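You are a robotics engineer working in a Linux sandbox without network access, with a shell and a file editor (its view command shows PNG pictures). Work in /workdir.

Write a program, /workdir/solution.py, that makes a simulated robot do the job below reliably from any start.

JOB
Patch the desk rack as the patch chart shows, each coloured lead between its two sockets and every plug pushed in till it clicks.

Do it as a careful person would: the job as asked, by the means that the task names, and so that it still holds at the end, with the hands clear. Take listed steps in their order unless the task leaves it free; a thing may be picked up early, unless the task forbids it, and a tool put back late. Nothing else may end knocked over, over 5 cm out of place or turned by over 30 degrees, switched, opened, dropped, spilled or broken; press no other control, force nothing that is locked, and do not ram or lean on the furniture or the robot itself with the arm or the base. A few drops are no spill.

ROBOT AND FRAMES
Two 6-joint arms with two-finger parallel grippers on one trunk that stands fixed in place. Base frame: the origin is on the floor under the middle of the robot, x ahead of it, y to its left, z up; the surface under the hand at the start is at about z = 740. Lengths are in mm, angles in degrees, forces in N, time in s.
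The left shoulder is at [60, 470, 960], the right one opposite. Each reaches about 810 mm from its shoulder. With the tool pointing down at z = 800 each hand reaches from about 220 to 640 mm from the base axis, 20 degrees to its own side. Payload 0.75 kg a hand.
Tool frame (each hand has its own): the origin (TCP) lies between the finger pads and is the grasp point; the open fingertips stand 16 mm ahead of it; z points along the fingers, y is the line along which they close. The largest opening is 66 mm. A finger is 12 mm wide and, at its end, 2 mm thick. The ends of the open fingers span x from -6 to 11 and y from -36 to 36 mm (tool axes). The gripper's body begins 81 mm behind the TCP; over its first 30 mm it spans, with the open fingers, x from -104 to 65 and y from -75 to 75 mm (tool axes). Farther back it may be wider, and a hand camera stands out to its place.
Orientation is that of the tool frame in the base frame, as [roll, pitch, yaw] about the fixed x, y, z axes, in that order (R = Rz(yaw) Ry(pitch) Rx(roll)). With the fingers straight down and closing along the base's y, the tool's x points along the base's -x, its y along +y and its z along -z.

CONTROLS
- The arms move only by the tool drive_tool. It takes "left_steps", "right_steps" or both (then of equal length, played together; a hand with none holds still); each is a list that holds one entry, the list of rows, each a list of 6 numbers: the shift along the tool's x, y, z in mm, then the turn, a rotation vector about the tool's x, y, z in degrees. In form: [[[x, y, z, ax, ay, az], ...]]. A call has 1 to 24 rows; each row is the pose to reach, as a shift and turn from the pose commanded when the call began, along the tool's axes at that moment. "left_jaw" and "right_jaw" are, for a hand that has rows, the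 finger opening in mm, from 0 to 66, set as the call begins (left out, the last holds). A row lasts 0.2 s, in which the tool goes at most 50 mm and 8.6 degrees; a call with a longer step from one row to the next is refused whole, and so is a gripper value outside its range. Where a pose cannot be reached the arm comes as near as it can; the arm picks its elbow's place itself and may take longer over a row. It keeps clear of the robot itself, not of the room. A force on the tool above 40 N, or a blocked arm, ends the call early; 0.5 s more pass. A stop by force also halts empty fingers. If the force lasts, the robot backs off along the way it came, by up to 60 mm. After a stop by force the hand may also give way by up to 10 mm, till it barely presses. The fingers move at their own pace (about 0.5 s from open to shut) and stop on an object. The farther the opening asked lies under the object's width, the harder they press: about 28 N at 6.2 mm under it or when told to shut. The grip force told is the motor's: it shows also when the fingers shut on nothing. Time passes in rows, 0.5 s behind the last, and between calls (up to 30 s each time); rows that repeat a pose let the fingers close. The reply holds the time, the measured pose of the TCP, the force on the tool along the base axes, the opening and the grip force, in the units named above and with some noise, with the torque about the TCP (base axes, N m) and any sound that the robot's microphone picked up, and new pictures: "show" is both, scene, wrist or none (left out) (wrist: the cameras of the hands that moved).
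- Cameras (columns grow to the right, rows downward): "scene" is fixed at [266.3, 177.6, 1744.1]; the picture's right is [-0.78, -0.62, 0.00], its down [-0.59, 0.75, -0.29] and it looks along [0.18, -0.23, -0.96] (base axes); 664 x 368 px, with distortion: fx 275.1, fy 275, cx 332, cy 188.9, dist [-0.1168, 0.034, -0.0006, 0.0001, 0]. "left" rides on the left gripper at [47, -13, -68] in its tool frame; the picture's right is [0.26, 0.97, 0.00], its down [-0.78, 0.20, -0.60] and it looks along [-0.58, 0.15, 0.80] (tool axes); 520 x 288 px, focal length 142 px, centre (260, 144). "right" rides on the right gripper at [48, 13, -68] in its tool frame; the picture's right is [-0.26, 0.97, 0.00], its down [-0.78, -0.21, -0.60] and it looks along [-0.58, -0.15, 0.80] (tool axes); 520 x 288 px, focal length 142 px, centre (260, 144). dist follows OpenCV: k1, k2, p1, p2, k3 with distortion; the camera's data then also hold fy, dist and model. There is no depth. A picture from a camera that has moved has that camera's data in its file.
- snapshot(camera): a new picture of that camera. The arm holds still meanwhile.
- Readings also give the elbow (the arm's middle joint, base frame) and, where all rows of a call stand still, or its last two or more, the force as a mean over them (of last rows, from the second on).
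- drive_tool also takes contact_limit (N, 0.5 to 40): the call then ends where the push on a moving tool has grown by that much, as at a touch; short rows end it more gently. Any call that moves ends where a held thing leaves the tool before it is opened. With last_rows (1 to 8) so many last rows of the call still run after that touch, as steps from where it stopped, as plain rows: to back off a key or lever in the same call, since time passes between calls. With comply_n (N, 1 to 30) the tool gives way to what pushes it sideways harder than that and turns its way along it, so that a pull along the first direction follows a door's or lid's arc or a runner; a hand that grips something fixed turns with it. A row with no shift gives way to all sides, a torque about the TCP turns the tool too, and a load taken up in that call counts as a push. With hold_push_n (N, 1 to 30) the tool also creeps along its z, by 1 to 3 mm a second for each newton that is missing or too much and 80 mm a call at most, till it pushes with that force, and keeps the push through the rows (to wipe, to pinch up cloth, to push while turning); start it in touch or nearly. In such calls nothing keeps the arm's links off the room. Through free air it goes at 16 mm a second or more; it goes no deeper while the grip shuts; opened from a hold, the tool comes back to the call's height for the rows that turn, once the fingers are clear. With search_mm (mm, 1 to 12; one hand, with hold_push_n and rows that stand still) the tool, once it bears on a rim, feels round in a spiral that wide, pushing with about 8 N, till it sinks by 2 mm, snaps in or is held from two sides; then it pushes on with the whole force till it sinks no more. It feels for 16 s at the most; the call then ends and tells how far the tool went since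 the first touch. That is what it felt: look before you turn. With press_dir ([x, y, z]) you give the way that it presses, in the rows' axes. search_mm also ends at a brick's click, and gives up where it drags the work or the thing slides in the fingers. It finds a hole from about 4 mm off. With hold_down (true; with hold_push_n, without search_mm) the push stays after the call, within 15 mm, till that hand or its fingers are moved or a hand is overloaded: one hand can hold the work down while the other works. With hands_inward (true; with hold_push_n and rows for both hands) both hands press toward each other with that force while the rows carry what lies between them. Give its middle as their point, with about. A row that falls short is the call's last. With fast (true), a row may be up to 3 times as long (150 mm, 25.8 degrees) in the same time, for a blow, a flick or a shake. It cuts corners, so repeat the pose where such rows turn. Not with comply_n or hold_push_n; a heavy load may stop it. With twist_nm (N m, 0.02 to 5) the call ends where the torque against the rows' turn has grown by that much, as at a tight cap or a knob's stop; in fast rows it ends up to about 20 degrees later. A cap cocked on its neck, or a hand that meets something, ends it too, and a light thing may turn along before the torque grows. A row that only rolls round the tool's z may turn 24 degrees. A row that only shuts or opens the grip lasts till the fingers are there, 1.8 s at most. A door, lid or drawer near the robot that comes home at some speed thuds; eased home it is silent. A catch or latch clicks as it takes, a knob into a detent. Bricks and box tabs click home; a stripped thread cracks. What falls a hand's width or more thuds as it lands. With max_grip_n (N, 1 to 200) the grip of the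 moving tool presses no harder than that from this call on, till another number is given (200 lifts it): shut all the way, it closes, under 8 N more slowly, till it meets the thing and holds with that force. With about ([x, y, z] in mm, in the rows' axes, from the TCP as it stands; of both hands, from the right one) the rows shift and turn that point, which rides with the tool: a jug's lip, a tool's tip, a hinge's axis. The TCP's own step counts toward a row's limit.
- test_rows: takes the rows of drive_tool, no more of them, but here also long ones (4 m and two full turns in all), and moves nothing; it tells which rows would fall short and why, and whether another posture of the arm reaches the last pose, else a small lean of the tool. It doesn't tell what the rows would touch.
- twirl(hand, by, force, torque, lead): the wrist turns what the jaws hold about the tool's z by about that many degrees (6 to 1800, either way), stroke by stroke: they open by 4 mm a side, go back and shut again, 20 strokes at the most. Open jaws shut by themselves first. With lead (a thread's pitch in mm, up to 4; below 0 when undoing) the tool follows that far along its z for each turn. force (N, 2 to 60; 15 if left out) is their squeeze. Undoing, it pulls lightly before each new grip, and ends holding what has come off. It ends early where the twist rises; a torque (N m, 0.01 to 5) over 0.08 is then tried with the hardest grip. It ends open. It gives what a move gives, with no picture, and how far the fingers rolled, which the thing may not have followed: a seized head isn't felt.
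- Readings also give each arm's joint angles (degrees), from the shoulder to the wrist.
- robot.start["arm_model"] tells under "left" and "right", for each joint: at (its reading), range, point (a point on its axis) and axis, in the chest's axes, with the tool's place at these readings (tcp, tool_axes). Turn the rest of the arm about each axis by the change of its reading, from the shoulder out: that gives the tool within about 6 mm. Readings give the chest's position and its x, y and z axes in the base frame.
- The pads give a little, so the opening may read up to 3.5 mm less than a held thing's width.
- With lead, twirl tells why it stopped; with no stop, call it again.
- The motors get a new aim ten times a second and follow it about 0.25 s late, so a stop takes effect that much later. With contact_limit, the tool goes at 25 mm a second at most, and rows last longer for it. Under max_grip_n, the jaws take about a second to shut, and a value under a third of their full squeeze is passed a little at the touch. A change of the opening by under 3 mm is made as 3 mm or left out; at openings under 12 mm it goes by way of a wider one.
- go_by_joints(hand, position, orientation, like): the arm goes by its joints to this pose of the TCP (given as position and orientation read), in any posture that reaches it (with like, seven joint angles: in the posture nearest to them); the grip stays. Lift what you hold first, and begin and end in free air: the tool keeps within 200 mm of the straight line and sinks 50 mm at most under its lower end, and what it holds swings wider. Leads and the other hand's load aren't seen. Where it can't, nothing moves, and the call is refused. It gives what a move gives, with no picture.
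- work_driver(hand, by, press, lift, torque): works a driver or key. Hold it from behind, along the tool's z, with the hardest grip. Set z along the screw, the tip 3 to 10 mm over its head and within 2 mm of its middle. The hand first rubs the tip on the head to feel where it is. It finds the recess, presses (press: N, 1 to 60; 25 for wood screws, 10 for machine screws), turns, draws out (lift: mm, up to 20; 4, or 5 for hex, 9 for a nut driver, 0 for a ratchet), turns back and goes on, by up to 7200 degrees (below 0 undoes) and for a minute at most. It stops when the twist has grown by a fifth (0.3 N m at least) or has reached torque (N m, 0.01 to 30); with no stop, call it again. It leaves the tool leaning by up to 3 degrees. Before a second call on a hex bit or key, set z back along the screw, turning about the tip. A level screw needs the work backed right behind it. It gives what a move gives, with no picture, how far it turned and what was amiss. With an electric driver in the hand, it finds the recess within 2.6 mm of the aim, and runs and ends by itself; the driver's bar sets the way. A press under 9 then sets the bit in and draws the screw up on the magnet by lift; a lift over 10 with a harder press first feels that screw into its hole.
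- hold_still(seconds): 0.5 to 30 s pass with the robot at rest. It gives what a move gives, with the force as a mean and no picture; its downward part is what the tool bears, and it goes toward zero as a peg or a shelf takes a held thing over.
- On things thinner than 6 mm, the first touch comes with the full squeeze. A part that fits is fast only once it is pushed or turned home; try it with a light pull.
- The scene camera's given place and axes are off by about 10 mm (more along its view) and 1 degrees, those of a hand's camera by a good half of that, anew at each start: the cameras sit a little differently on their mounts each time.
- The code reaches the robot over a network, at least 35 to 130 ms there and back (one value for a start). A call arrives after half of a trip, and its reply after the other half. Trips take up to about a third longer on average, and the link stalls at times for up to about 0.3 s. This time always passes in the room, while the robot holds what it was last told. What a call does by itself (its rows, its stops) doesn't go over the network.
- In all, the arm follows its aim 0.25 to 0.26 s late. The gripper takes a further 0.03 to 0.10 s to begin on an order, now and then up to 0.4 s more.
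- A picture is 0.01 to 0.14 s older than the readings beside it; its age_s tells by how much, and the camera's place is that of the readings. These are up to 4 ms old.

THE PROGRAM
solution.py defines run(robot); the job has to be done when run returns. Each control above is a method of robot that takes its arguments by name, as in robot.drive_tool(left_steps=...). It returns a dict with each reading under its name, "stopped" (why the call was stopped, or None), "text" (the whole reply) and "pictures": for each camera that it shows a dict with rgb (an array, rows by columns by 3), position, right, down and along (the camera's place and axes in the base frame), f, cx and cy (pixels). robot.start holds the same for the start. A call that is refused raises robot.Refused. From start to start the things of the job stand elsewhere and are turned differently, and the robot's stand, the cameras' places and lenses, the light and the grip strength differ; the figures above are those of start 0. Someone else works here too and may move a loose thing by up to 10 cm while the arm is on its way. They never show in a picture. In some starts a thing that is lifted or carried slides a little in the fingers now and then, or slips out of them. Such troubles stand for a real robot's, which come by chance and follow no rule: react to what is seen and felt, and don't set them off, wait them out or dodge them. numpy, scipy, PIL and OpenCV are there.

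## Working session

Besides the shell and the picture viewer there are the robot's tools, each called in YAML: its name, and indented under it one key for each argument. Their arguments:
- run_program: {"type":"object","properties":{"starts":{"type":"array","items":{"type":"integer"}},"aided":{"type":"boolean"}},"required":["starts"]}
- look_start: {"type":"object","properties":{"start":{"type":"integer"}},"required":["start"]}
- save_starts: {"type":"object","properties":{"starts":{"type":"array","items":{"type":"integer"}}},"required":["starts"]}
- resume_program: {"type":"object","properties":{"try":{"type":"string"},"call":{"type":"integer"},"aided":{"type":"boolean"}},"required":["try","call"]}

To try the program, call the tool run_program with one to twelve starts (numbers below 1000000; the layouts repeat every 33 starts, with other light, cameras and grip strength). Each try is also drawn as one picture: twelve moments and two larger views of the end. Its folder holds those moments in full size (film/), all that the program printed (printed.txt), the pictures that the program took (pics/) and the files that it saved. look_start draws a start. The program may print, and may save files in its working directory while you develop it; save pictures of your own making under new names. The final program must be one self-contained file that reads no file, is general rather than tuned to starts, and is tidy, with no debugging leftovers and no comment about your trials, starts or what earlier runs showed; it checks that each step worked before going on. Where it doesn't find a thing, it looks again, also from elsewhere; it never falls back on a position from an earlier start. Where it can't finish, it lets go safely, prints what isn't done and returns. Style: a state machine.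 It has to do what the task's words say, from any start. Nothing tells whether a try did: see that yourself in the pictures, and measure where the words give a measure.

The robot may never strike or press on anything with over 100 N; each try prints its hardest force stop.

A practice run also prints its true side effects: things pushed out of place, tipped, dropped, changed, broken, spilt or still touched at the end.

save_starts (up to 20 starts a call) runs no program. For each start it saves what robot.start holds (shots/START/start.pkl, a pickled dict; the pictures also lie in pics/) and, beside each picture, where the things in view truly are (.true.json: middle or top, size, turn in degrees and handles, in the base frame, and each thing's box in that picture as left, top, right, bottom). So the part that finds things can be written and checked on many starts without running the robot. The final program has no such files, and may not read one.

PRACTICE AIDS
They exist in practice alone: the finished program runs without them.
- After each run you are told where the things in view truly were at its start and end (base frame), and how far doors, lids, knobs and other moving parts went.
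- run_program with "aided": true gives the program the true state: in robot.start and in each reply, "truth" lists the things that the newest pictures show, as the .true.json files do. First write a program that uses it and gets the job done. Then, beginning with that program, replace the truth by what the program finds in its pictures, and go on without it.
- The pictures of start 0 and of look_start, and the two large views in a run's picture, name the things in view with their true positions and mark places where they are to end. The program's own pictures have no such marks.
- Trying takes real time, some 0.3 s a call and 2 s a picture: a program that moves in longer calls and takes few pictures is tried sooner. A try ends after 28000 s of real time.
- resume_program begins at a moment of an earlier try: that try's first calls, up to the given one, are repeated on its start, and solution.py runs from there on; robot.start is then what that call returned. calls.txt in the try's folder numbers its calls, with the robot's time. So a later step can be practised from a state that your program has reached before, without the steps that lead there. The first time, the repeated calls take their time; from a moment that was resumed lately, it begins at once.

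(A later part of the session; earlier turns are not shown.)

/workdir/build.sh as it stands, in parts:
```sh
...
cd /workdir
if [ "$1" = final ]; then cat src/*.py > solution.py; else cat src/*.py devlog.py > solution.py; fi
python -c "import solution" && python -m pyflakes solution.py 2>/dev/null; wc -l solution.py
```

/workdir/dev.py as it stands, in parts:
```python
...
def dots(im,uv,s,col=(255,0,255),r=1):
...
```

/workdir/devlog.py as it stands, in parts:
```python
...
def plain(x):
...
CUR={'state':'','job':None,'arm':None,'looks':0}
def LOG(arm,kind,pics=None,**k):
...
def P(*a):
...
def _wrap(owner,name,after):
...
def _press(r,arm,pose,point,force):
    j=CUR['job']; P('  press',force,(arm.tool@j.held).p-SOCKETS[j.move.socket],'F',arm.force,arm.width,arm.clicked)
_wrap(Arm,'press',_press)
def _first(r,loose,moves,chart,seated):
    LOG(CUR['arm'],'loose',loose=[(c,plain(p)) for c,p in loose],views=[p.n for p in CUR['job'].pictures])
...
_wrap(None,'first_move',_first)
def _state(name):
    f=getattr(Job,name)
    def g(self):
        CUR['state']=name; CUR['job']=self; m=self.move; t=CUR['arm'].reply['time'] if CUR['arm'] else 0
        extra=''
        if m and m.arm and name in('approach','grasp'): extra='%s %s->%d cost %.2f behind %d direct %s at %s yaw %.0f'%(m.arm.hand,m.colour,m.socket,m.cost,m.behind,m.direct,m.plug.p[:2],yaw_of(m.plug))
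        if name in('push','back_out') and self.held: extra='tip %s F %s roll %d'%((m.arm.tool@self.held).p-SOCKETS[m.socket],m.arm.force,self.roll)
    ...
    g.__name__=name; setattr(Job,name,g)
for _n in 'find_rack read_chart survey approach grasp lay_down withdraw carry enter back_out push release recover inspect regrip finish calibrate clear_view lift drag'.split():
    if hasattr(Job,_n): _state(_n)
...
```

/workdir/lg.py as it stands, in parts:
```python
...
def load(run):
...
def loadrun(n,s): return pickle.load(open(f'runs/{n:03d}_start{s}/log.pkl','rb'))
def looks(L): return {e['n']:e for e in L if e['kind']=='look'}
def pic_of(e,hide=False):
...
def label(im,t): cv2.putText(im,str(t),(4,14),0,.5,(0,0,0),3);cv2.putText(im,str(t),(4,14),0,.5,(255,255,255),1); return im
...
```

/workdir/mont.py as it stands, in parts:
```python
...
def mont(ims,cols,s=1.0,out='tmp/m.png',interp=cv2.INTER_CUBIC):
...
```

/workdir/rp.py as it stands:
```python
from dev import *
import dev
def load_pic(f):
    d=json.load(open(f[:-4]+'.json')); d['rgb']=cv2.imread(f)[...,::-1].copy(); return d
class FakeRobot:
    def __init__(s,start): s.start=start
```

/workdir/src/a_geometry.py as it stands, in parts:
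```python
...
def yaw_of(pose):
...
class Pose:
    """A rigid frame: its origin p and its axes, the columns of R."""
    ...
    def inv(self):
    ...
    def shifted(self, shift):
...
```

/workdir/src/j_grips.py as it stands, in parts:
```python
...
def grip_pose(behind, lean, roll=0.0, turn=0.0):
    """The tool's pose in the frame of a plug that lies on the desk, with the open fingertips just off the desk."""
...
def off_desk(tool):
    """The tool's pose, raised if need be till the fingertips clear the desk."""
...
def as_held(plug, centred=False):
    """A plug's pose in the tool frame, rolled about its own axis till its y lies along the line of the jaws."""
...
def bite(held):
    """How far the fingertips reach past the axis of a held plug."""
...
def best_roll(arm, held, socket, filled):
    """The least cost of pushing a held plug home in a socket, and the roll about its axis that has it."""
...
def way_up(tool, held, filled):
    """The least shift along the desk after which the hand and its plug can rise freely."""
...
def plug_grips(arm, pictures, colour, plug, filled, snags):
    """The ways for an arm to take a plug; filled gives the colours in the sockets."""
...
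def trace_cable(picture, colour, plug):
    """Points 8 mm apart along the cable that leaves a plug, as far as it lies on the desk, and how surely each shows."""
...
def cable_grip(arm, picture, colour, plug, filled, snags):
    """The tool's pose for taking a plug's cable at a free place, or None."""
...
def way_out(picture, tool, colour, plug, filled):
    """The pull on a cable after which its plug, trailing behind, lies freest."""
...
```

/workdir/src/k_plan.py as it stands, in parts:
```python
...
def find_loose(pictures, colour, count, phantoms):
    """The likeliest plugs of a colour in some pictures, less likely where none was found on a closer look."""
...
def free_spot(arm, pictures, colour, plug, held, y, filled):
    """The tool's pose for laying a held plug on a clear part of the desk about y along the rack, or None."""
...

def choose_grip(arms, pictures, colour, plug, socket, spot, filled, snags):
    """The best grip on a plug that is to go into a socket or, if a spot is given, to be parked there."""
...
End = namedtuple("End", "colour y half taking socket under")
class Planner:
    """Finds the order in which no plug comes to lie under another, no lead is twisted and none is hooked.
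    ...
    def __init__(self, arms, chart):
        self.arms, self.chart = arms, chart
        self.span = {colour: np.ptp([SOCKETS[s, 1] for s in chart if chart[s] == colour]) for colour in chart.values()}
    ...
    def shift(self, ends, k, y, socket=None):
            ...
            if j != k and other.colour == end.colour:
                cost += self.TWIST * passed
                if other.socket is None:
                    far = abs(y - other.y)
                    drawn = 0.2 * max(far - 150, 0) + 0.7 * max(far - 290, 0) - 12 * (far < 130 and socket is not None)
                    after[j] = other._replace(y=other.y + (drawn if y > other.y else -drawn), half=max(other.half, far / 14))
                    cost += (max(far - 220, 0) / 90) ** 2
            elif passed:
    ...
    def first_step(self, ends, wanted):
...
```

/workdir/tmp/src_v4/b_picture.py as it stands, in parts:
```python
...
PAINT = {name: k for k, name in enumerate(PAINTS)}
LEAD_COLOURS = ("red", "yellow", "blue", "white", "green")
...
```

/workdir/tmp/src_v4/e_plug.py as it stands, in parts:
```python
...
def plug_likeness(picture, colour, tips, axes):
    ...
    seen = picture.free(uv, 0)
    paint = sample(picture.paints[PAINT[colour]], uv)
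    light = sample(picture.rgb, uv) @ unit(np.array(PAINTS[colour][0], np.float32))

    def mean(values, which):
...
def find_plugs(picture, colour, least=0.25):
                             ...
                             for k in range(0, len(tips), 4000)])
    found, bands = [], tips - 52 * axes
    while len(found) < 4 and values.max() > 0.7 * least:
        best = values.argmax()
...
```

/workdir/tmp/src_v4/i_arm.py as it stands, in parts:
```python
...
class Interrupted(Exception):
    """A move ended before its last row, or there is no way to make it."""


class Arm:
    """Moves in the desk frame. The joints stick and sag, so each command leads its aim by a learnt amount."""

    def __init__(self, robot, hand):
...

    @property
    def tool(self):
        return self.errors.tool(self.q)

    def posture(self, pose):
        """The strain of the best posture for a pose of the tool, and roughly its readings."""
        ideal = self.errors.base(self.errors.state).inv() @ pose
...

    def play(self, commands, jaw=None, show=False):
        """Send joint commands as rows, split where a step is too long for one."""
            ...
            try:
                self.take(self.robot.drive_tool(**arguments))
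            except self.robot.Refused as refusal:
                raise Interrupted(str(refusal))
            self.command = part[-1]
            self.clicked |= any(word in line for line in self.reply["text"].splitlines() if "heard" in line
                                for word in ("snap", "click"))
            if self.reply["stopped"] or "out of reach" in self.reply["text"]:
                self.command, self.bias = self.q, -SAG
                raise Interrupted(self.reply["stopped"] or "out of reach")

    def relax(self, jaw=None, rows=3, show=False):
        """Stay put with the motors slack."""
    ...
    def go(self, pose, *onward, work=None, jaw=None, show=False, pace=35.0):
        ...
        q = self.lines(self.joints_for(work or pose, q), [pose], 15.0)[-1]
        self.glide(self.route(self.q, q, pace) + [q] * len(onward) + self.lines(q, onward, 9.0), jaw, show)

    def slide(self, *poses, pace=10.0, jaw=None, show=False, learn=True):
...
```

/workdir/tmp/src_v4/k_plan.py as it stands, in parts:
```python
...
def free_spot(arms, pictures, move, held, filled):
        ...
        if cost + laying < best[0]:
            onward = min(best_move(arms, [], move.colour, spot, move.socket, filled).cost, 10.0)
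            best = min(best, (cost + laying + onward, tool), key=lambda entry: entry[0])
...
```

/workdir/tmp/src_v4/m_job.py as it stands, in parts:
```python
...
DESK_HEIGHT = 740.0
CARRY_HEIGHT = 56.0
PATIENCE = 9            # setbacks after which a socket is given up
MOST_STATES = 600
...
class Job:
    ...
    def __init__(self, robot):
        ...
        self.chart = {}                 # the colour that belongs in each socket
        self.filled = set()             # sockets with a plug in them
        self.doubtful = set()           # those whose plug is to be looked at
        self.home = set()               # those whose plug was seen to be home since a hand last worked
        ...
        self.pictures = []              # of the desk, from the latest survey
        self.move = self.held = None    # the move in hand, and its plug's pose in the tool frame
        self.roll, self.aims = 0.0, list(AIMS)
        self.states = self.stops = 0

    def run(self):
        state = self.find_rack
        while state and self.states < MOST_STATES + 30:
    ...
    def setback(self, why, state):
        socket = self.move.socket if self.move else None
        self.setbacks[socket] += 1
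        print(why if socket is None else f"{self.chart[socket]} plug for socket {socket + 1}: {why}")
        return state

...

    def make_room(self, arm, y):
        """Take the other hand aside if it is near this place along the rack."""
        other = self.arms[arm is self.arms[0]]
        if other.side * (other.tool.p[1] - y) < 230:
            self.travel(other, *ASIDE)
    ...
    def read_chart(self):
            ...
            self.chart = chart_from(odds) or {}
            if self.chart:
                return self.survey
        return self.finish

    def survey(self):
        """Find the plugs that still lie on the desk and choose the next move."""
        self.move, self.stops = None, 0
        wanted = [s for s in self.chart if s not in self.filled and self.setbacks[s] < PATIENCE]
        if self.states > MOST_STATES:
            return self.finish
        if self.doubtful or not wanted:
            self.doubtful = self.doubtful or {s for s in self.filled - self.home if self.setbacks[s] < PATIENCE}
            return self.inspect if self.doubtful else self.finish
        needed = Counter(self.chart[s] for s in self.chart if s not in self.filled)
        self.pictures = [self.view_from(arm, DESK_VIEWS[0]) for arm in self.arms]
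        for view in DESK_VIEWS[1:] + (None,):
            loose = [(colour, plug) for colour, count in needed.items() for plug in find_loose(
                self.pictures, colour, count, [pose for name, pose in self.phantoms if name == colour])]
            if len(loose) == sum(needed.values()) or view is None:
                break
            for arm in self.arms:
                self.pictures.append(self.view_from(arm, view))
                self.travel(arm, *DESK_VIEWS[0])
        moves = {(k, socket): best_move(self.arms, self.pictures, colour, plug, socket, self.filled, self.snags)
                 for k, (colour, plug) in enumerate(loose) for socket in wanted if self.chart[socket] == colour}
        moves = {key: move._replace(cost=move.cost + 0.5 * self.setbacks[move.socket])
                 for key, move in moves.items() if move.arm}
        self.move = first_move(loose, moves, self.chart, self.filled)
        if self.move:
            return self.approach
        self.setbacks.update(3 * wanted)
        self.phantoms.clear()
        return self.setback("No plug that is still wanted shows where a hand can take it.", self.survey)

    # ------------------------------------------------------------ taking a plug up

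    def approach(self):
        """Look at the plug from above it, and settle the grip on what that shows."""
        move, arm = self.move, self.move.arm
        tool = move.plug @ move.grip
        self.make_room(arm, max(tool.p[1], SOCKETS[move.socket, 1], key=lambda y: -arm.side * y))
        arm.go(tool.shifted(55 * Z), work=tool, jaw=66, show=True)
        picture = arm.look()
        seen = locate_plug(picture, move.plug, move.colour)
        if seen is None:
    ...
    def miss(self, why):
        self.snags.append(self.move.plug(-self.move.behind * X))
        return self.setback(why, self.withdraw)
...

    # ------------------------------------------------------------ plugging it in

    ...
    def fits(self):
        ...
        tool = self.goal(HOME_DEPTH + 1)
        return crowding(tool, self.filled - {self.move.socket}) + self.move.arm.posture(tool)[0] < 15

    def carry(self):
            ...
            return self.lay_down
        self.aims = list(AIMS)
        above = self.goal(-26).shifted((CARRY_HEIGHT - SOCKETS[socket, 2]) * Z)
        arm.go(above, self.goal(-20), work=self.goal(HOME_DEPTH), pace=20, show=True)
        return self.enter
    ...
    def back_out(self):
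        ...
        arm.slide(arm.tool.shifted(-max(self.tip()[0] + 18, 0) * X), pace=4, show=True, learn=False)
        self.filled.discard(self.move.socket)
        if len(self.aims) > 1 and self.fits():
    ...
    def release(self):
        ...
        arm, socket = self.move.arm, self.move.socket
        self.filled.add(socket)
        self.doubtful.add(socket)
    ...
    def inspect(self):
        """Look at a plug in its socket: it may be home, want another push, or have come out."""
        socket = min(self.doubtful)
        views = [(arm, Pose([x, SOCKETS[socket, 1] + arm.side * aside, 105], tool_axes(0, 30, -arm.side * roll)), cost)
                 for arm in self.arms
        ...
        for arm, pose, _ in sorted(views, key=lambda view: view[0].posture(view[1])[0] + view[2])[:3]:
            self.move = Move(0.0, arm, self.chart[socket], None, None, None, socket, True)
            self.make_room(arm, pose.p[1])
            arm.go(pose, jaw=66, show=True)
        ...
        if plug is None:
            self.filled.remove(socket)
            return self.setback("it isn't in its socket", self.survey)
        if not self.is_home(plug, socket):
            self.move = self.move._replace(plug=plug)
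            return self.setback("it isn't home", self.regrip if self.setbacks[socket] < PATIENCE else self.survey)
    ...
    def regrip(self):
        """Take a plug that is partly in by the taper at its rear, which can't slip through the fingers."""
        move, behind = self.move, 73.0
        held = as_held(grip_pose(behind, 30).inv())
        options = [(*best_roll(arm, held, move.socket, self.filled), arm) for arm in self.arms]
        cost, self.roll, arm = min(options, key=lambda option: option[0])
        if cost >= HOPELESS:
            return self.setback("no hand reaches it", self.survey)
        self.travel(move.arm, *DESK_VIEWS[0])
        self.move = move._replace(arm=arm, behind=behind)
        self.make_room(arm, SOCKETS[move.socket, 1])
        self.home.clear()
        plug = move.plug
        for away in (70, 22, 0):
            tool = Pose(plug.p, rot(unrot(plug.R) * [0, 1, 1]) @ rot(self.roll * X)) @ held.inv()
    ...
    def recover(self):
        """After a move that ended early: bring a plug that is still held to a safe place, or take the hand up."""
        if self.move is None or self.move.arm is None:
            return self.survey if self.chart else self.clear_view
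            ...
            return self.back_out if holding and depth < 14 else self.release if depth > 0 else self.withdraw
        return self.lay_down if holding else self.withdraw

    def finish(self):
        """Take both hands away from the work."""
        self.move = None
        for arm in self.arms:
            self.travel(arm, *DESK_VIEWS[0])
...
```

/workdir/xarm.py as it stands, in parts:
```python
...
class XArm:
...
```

```bash
cd /workdir && python - <<'EOF'
import re
def sub(f,a,b,n=1):
    s=open(f).read(); assert s.count(a)>=1,(f,a); open(f,'w').write(s.replace(a,b) if n==0 else s.replace(a,b,n))
f='src/k_plan.py'
sub(f,'''                cost += self.TWIST * passed
                if other.socket is None:
                    far = abs(y - other.y)
''','''                cost += self.TWIST * passed
                far = abs(y - other.y)
                if other.socket is not None:
                    cost += (max(far - 260, 0) / 25) ** 2 * (socket is None)
                else:
''')
# arm
f='src/i_arm.py'
sub(f,'''    """A move ended before its last row, or there is no way to make it."""
''','''    """A move ended before its last row, or there is no way to make it."""


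class OutOfReach(Interrupted):
    """The arm fell short of a row."""
''')
sub(f,'''            try:
                self.take(self.robot.drive_tool(**arguments))
            except self.robot.Refused as refusal:
                raise Interrupted(str(refusal))
            self.command = part[-1]
            self.clicked |= any(word in line for line in self.reply["text"].splitlines() if "heard" in line
                                for word in ("snap", "click"))
            if self.reply["stopped"] or "out of reach" in self.reply["text"]:
                self.command, self.bias = self.q, -SAG
                raise Interrupted(self.reply["stopped"] or "out of reach")
''','''            self.call(self.robot.drive_tool, part[-1], arguments)

    def hop(self, q):
        """Go by the joints alone, which gets past a straight wrist."""
        pose = self.kinematics.pose(q)
        self.call(self.robot.go_by_joints, q, dict(
            hand=self.hand, position=pose.p.tolist(), like=np.insert(q, 2, 0.0).tolist(),
            orientation=Rotation.from_matrix(pose.R).as_euler("xyz", degrees=True).tolist()))
''')
sub(f,'''    def play(self, commands''','''    def call(self, control, command, arguments):
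        """Use a control that ends at a joint command, unless it is stopped."""
        try:
            self.take(control(**arguments))
        except self.robot.Refused as refusal:
            raise Interrupted(str(refusal))
        self.command = command
        self.clicked |= any(word in line for line in self.reply["text"].splitlines() if "heard" in line
                            for word in ("snap", "click"))
        if self.reply["stopped"] or "out of reach" in self.reply["text"]:
            self.command, self.bias = self.q, -SAG
            raise Interrupted(self.reply["stopped"]) if self.reply["stopped"] else OutOfReach("out of reach")

    def play(self, commands''')
sub(f,'''        self.glide(self.route(self.q, q, pace) + [q] * len(onward) + self.lines(q, onward, 9.0), jaw, show)
''','''        rest = [q] * len(onward) + self.lines(q, onward, 9.0)
        try:
            self.glide(self.route(self.q, q, pace) + rest, jaw, show)
        except OutOfReach:
            if abs(self.q[4]) > 12:
                raise
            self.hop(q + self.bias)
            self.glide([q] + rest, jaw, show)
''')
# perception
f='src/e_plug.py'
sub(f,'''    found, bands = [], tips - 52 * axes
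''','''    values[tips[:, 0] > 5] = 0
    found, bands = [], tips - 52 * axes
''')
sub(f,'''    paint = sample(picture.paints[PAINT[colour]], uv)
    light =''','''    paint = sample(picture.paints[PAINT[colour]], uv)
    seen &= (weight < 0) | (sum(picture.paint_at(PAINT[name], uv) for name in LEAD_COLOURS if name != colour) < 0.6)
    light =''')
# job
f='src/m_job.py'
s=open(f).read()
a=s.index('    def survey(self):'); b=s.index('    # ------------------------------------------------------------ plugging it in')
s=s[:a]+'''    def survey(self):
        """Find the plugs that still lie on the desk and choose the next move."""
        self.arm = self.socket = None
        self.stops = 0
        wanted = [s for s in self.chart if s not in self.filled and self.setbacks[s] < PATIENCE]
        if self.states > MOST_STATES:
            return self.finish
        if self.doubtful or not wanted:
            self.doubtful = self.doubtful or {s for s in self.filled if s not in self.home and self.setbacks[s] < PATIENCE}
            return self.inspect if self.doubtful else self.finish
        loose = self.find_all(Counter(self.chart[s] for s in self.chart if s not in self.filled))
        self.ends = [End(colour, plug(-55 * X)[1], 27 * abs(plug.R[1, 0]), tuple(
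            min(grip.cost for grip in plug_grips(arm, self.pictures, colour, plug, self.filled, self.snags))
            for arm in self.arms), None, self.under[colour]) for colour, plug in loose]
        self.ends += [End(colour, SOCKETS[s, 1], 0.0, None, s, self.under[colour]) for s, colour in self.filled.items()]
        step = self.planner.first_step(self.ends, wanted)
        if step is None:
            self.setbacks.update(3 * wanted)
            self.phantoms.clear()
            return self.setback("No plug that is still wanted shows on the desk.", self.survey)
        self.plug, self.socket, self.spot = loose[step[0]][1], *step[1:]
        return self.approach if self.choose_grip(self.arms, self.pictures) else self.survey

    def find_all(self, needed):
        """The colours and poses of the loose plugs, from as many views as it takes to find those needed."""
        self.pictures = [self.view_from(arm, DESK_VIEWS[0]) for arm in self.arms]
        for view in DESK_VIEWS[1:] + (None,):
            loose = [(colour, plug) for colour, count in needed.items() for plug in find_loose(
                self.pictures, colour, count, [pose for name, pose in self.phantoms if name == colour])]
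            if len(loose) == sum(needed.values()) or view is None:
                return loose
            for arm in self.arms:
                self.pictures.append(self.view_from(arm, view))
                self.travel(arm, *DESK_VIEWS[0])

    # ------------------------------------------------------------ taking a plug up

    def choose_grip(self, arms, pictures):
        """Settle the grip on the chosen plug, and so the arm. Returns whether there is one."""
        self.grip = best_grip(arms, pictures, self.colour, self.plug, self.socket, self.spot, self.filled, self.snags)
        if self.grip is None:
            self.snags.append(self.plug(-50 * X))
            return self.setback("there is no room for the hand", False)
        self.arm = self.grip.arm
        return True

    def approach(self):
        """Look at the plug from above it, and settle the grip on what that shows."""
        arm, tool = self.arm, self.plug @ self.grip.pose
        self.make_room(arm, tool.p[1], SOCKETS[self.socket, 1] if self.spot is None else self.spot)
        arm.go(tool.shifted(HOVER * Z), work=tool, jaw=66, show=True)
        picture = arm.look()
        seen = locate_plug(picture, self.plug, self.colour)
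        if seen is None:
            self.phantoms.append((self.colour, self.plug))
            return self.survey
        self.plug = resting(seen)
        if not self.choose_grip([arm], [picture]):
            return self.survey
        return self.drag if self.grip.obstruction >= BURIED else self.grasp

    def drag(self):
        """Pull a plug out from under what covers it, by a free part of its cable."""
        arm = self.arm
        self.home.clear()
        behind = self.plug(-130 * X)
        arm.go(Pose([np.clip(behind[0], -200, -170) - 20, behind[1], 110], tool_axes(0, 24)), jaw=66, show=True)
        picture = arm.look()
        tool = cable_grip(arm, picture, self.colour, self.plug, self.filled, self.snags)
        if tool is None:
            return self.grasp
        self.setbacks[self.socket] += 1
        arm.go(tool.shifted(HOVER * Z), tool.shifted(14 * Z), work=tool, jaw=OPENING)
        arm.slide(tool.shifted(-0.7 * Z), pace=4, learn=False)
        arm.relax(jaw=0, rows=6)
        if not 2 < arm.width < 8:
            self.snags.append(tool.p * [1, 1, 0] + PLUG_HEIGHT * Z)
            return self.setback(f"the fingers shut to {arm.width} mm on its cable", self.withdraw)
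        raised = arm.tool.shifted(2 * Z)
        arm.slide(raised, raised.shifted(way_out(picture, tool, self.colour, self.plug, self.filled)), pace=6, learn=False)
        return self.withdraw

    def grasp(self):
        """Go down round the plug and shut the fingers."""
        arm, grip = self.arm, self.grip
        self.home.clear()
        tool = off_desk(self.plug @ grip.pose)
        arm.go(tool.shifted(HOVER * Z), tool.shifted(16 * Z), work=tool, jaw=OPENING, show=True)
        seen = recognise_plug(arm.look(), self.plug, self.colour, [3, 3, 1.5, 0.1, 2, 3])
        if seen.likeness < 0.45 or seen.agreeing < 20:
            return self.miss("it isn't where it was")
        plug = resting(seen.plug)
        tool = off_desk(plug @ grip.pose)
        arm.slide(tool.shifted(14 * Z), tool, pace=4, learn=False)
        if arm.tool.p[2] > tool.p[2] + 1.0:
            arm.slide(tool.shifted(-0.7 * Z), learn=False)
        picture = arm.look()
        mask_plug(picture, plug, False)
        seen = recognise_plug(picture, plug, self.colour, [2, 2, 1.2, 0.1, 2, 2])
        held = arm.tool.inv() @ (seen.plug if seen.agreeing > 20 else plug)
        if abs(held(-grip.behind * X)[1]) > 6 or bite(as_held(held)) < max(bite(as_held(grip.pose.inv())) - 3, 1.5):
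            return self.miss("the fingers don't get down round it")
        arm.relax(jaw=0, rows=6)
        if not 10 < arm.width < 14.5:
            return self.miss(f"the fingers shut to {arm.width} mm")
        self.held = as_held(held, centred=True)
        self.phantoms.clear()
        return self.lift

    def miss(self, why):
        self.snags.append(self.plug(-self.grip.behind * X))
        return self.setback(why, self.withdraw)

    def lift(self):
        """Take the plug out from under whatever is above it, and up."""
        arm = self.arm
        raised = arm.tool.shifted(4 * Z)
        free = raised.shifted(way_up(arm.tool, self.held, self.filled))
        arm.slide(raised, free, free.shifted((CARRY_HEIGHT - free(self.held(-50 * X))[2]) * Z), pace=9, show=True)
        if not self.see_held():
            return self.setback("it isn't in the fingers", self.withdraw)
        return self.carry if self.spot is None and self.grip.handy else self.lay_down

    def see_held(self):
        """Measure how the plug sits in the fingers. Returns whether it is there."""
        arm = self.arm
        picture, prior = arm.look(), arm.tool @ self.held
        mask_plug(picture, prior, False)
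        seen = recognise_plug(picture, prior, self.colour, [3, 0.4, 2, 0.1, 5, 0.7])
        if seen.agreeing < 54:
            wide = recognise_plug(picture, prior, self.colour, [10, 0.6, 4, 0.1, 14, 1.5])
            seen = max(seen, wide, key=lambda sighting: sighting.agreeing)
        if seen.likeness > 0.45 and seen.agreeing > 25:
            self.held = as_held(arm.tool.inv() @ seen.plug)
        return 8 < arm.width < 14.5 and seen.likeness > 0.3

    def note_crossings(self, y):
        """Keep in mind which leads the held plug goes across on its way to y along the rack."""
        here = self.arm.tool(self.held(-55 * X))[1]
        for end in self.ends:
            if end.colour != self.colour and (end.y - here) * (end.y - y) < 0:
                self.under[end.colour] |= {self.colour}

    def lay_down(self):
        """Put the plug on a clear part of the desk: at its parking spot, else about where it came from."""
        self.setbacks[self.socket] += 0.5
        y = self.plug(-55 * X)[1] if self.spot is None else self.spot
        tool = free_spot(self.arm, self.pictures, self.colour, self.plug, self.held, y, self.filled)
        if tool is None:
            return self.put_back
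        self.note_crossings(y)
        return self.set_down(tool)

    def put_back(self):
        """Put the plug down where it came from."""
        place = level(self.plug)
        return self.set_down(off_desk(place.shifted(min(-25 - place.p[0], 0) * X) @ self.held.inv()))

    def set_down(self, tool):
        arm = self.arm
        self.make_room(arm, tool.p[1])
        arm.go(tool.shifted((CARRY_HEIGHT - PLUG_HEIGHT) * Z), work=tool, pace=20)
        arm.slide(tool.shifted(0.7 * Z), pace=7, learn=False)
        return self.withdraw

    def withdraw(self):
        """Open the fingers and take the hand up."""
        arm = self.arm
        self.held = None
        arm.relax(jaw=OPENING, rows=4)
        clear = arm.tool.shifted(-30 * arm.tool.R[:, 2])
        arm.slide(clear, clear.shifted(max(95 - clear.p[2], 0) * Z), pace=12)
        return self.survey

'''+s[b:]
open(f,'w').write(s)
sub('src/k_plan.py','def choose_grip(','def best_grip(')
sub(f,'CARRY_HEIGHT = 56.0\n','CARRY_HEIGHT = 64.0      # of a held plug\'s axis over the desk\nHOVER = 55.0            # of the hand over its place for a grip\n')
sub(f,'''        self.filled = set()             # sockets with a plug in them
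''','''        self.filled = {}                # the colour that is in each socket
''')
sub(f,'''        self.move = self.held = None    # the move in hand, and its plug's pose in the tool frame
''','''        self.ends = []                  # how the plugs lay then
        self.under = defaultdict(frozenset)     # for each lead, those that were carried across it
        self.planner = None
        self.arm = self.socket = None   # the arm at work, and the socket that it works for
        self.plug = self.spot = None    # the plug that it takes, and where to park it if it isn't to go in yet
        self.grip = self.held = None    # the grip on it, and its pose in the tool frame
''')
sub(f,'''    def run(self):
''','''    @property
    def colour(self):
        return self.chart[self.socket]

    def run(self):
''')
sub(f,'''        socket = self.move.socket if self.move else None
        self.setbacks[socket] += 1
        print(why if socket is None else f"{self.chart[socket]} plug for socket {socket + 1}: {why}")
''','''        self.setbacks[self.socket] += 1
        print(why if self.socket is None else f"{self.colour} plug for socket {self.socket + 1}: {why}")
''')
sub(f,'''    def make_room(self, arm, y):
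        """Take the other hand aside if it is near this place along the rack."""
        other = self.arms[arm is self.arms[0]]
        if other.side * (other.tool.p[1] - y) < 230:''','''    def make_room(self, arm, *places):
        """Take the other hand aside if it is near one of these places along the rack."""
        other = self.arms[arm is self.arms[0]]
        if min(other.side * (other.tool.p[1] - y) for y in places) < 230:''')
sub(f,'''            if self.chart:
                return self.survey
        return self.finish''','''            if self.chart:
                self.planner = Planner(self.arms, self.chart)
                return self.survey
        return self.finish''')
sub(f,'''            self.move = Move(0.0, arm, self.chart[socket], None, None, None, socket, True)
''','''            self.arm = arm
''')
sub(f,'''        socket = min(self.doubtful)
''','''        socket = self.socket = min(self.doubtful)
''')
sub(f,'self.filled.remove(socket)','del self.filled[socket]')
sub(f,'self.filled.discard(self.move.socket)','self.filled.pop(self.socket, None)')
sub(f,'self.filled.add(socket)','self.filled[socket] = self.colour')
sub(f,'self.filled - {self.move.socket}','set(self.filled) - {self.socket}')
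sub(f,'self.move = self.move._replace(plug=plug)','self.plug, self.spot = plug, None')
sub(f,'''        move, behind = self.move, 73.0
        held = as_held(grip_pose(behind, 30).inv())
        options = [(*best_roll(arm, held, move.socket, self.filled), arm) for arm in self.arms]
''','''        behind, plug = 73.0, self.plug
        held = as_held(grip_pose(behind, 30).inv())
        options = [(*best_roll(arm, held, self.socket, self.filled), arm) for arm in self.arms]
''')
sub(f,'''        self.travel(move.arm, *DESK_VIEWS[0])
        self.move = move._replace(arm=arm, behind=behind)
        self.make_room(arm, SOCKETS[move.socket, 1])
        self.home.clear()
        plug = move.plug
''','''        self.travel(self.arm, *DESK_VIEWS[0])
        self.arm, self.grip = arm, Grip(cost, 0.0, arm, held.inv(), behind, True)
        self.make_room(arm, SOCKETS[self.socket, 1])
        self.home.clear()
''')
sub(f,'if self.move is None or self.move.arm is None:','if self.arm is None:')
sub(f,'return self.lay_down if holding else self.withdraw','return self.put_back if holding else self.withdraw')
sub(f,'        self.move = None\n        for arm','        self.arm = self.socket = None\n        for arm')
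sub(f,'        self.aims = list(AIMS)\n        above','        self.aims = list(AIMS)\n        self.note_crossings(SOCKETS[socket, 1])\n        above')
s=open(f).read()
s=s.replace('self.move.arm','self.arm').replace('self.move.socket','self.socket').replace('self.move.behind','self.grip.behind').replace('move.socket','self.socket')
open(f,'w').write(s)
# devlog
f='devlog.py'
s=open(f).read()
a=s.index('def _first('); b=s.index('def _state(')
s=s[:a]+'''def _first(loose,job,needed):
    LOG(CUR['arm'],'loose',loose=[(c,plain(p)) for c,p in loose],views=[p.n for p in CUR['job'].pictures])
    P('  loose',[p.n for p in CUR['job'].pictures],' '.join('%s(%.0f,%.0f,%.0f)'%(c[0],*p.p[:2],yaw_of(p)) for c,p in loose))
_wrap(Job,'find_all',_first)
_wrap(Planner,'first_step',lambda r,pl,ends,w:LOG(CUR['arm'],'plan',ends=[tuple(e) for e in ends],step=r))
_wrap(Arm,'hop',lambda r,arm,q:P('  hop',q,arm.q))
_wrap(None,'way_out',lambda r,*a:P('  way_out',r))
_wrap(None,'cable_grip',lambda r,*a:P('  cable_grip',r and (r.p,yaw_of(r))))
_wrap(None,'free_spot',lambda r,arm,pics,c,plug,held,y,f:P('  free_spot',y,r and ((r@held).p,round(yaw_of(r@held)))))
'''+s[b:]
s=s.replace("m=self.move; ","m=self; ")
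s=s.replace("""if m and m.arm and name in('approach','grasp'): extra='%s %s->%d cost %.2f behind %d direct %s at %s yaw %.0f'%(m.arm.hand,m.colour,m.socket,m.cost,m.behind,m.direct,m.plug.p[:2],yaw_of(m.plug))""",
"""if name in('approach','grasp','drag'): extra='%s %s->%d cost %.2f obs %.2f behind %d spot %s at %s yaw %.0f'%(m.arm.hand,m.colour,m.socket,m.grip.cost,m.grip.obstruction,m.grip.behind,m.spot if m.spot is None else round(m.spot),m.plug.p[:2],yaw_of(m.plug))""")
s=s.replace("j.move.socket","j.socket").replace("clear_view lift drag'","clear_view lift drag put_back'")
open(f,'w').write(s)
EOF
grep -n "move\b" src/m_job.py; ./build.sh; sed -n '/plugging it in/,$p' src/m_job.py | head -5
```

```text
149:        """Find the plugs that still lie on the desk and choose the next move."""
397:            self.doubtful.remove(socket)
426:        self.doubtful.remove(socket)
464:        """After a move that ended early: bring a plug that is still held to a safe place, or take the hand up."""
2079 solution.py
    # ------------------------------------------------------------ plugging it in

    def goal(self, depth):
        """The tool's pose with the held plug's tip that far into the socket."""
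        return in_socket(self.socket, depth, self.roll).shifted(np.r_[0, self.aims[0]]) @ self.held.inv()
```

```bash
cd /workdir && cat > tc.py <<'EOF'
from lg import *
st=pickle.load(open('shots/0/start.pkl','rb')); ORG=pickle.load(open('tmp/ORG.pkl','rb'))
chart={1: "red", 2: "red", 3: "yellow", 4: "yellow", 5: "blue", 9: "blue", 6: "white", 10: "white",7: "green", 11: "green"}
ims=[]
for run,s,n,c in eval(sys.argv[1]):
    L=loadrun(run,s); K=looks(L); e=K[n]; p=pic_of(e,True)
    arm=Arm(FakeRobot(st),e['h']); arm.errors=Errors(arm.kinematics,e['origin'],15)
    filled={k:chart[k] for k in e['seated']}
    im=bgr(p,2)
    for like,plug in find_plugs(p,c,0.4)[:2]:
        plug=level(plug); t=time.time()
        pts,sh=trace_cable(p,c,plug); dots(im,p.project(p.camera,pts),2,r=1.5)
        g=best_grip([arm],[p],c,plug,[k for k in chart if chart[k]==c][0],None,filled,[])
        tool=cable_grip(arm,p,c,plug,filled,[])
        print(n,c,'%.2f'%like,plug.p,round(yaw_of(plug)),g and (round(g.cost,1),round(g.obstruction,1),g.behind),tool and tool.p,end=' ')
        if tool:
            w=way_out(p,tool,c,plug,filled); print(w,end=' ')
            a=tool([3,0,16]); dots(im,p.project(p.camera,a+np.linspace(0,1,20)[:,None]*w),2,(0,255,255),1.5); dots(im,p.project(p.camera,a),2,(0,0,0),4)
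        print('%.1fs'%(time.time()-t))
    ims.append(label(im[60:520,120:920].copy(),n))
mont(ims,2)
EOF
python tc.py "[(11,0,100,'yellow'),(11,0,135,'yellow'),(11,0,76,'white'),(11,0,56,'green')]"
```

```text
100 yellow 0.72 [-49.98 252.16   6.8 ] -23 (np.float64(7.0), np.float64(5.2), 72.0) [-151.09  301.64   16.34] [-45.    77.94   0.  ] 0.1s
100 yellow 0.71 [-70.37 204.1    6.8 ] -26 (np.float64(0.9), np.float64(0.3), 49.0) None 0.1s
135 yellow 0.87 [ -6.2  204.71   6.8 ] 27 (np.float64(7.5), 7.5, 42.0) [-110.24  145.52   14.76] [-63.64 -63.64   0.  ] 0.2s
135 yellow 0.42 [-12.21 125.84   6.8 ] -71 (np.float64(7.3), np.float64(3.5), 72.0) None 0.0s
76 white 0.84 [-83.75 -62.3    6.8 ] -31 (np.float64(3.9), np.float64(3.7), 49.0) [-189.19   -6.78   14.76] [-60.62  35.     0.  ] 0.2s
76 white 0.82 [-57.35 -16.33   6.8 ] -31 (np.float64(0.4), np.float64(0.0), 42.0) [-164.71   54.42   18.14] [-77.94 -45.     0.  ] 0.2s
56 green 0.93 [ -34.46 -272.05    6.8 ] -1 (np.float64(1.0), np.float64(0.6), 42.0) [-146.06 -265.88   14.76] [-50.   0.   0.] 0.1s
56 green 0.92 [ -36.09 -322.54    6.8 ] 0 (np.float64(1.5), np.float64(0.8), 42.0) [-148.5  -328.37   16.34] [-90.   0.   0.] 0.1s
```

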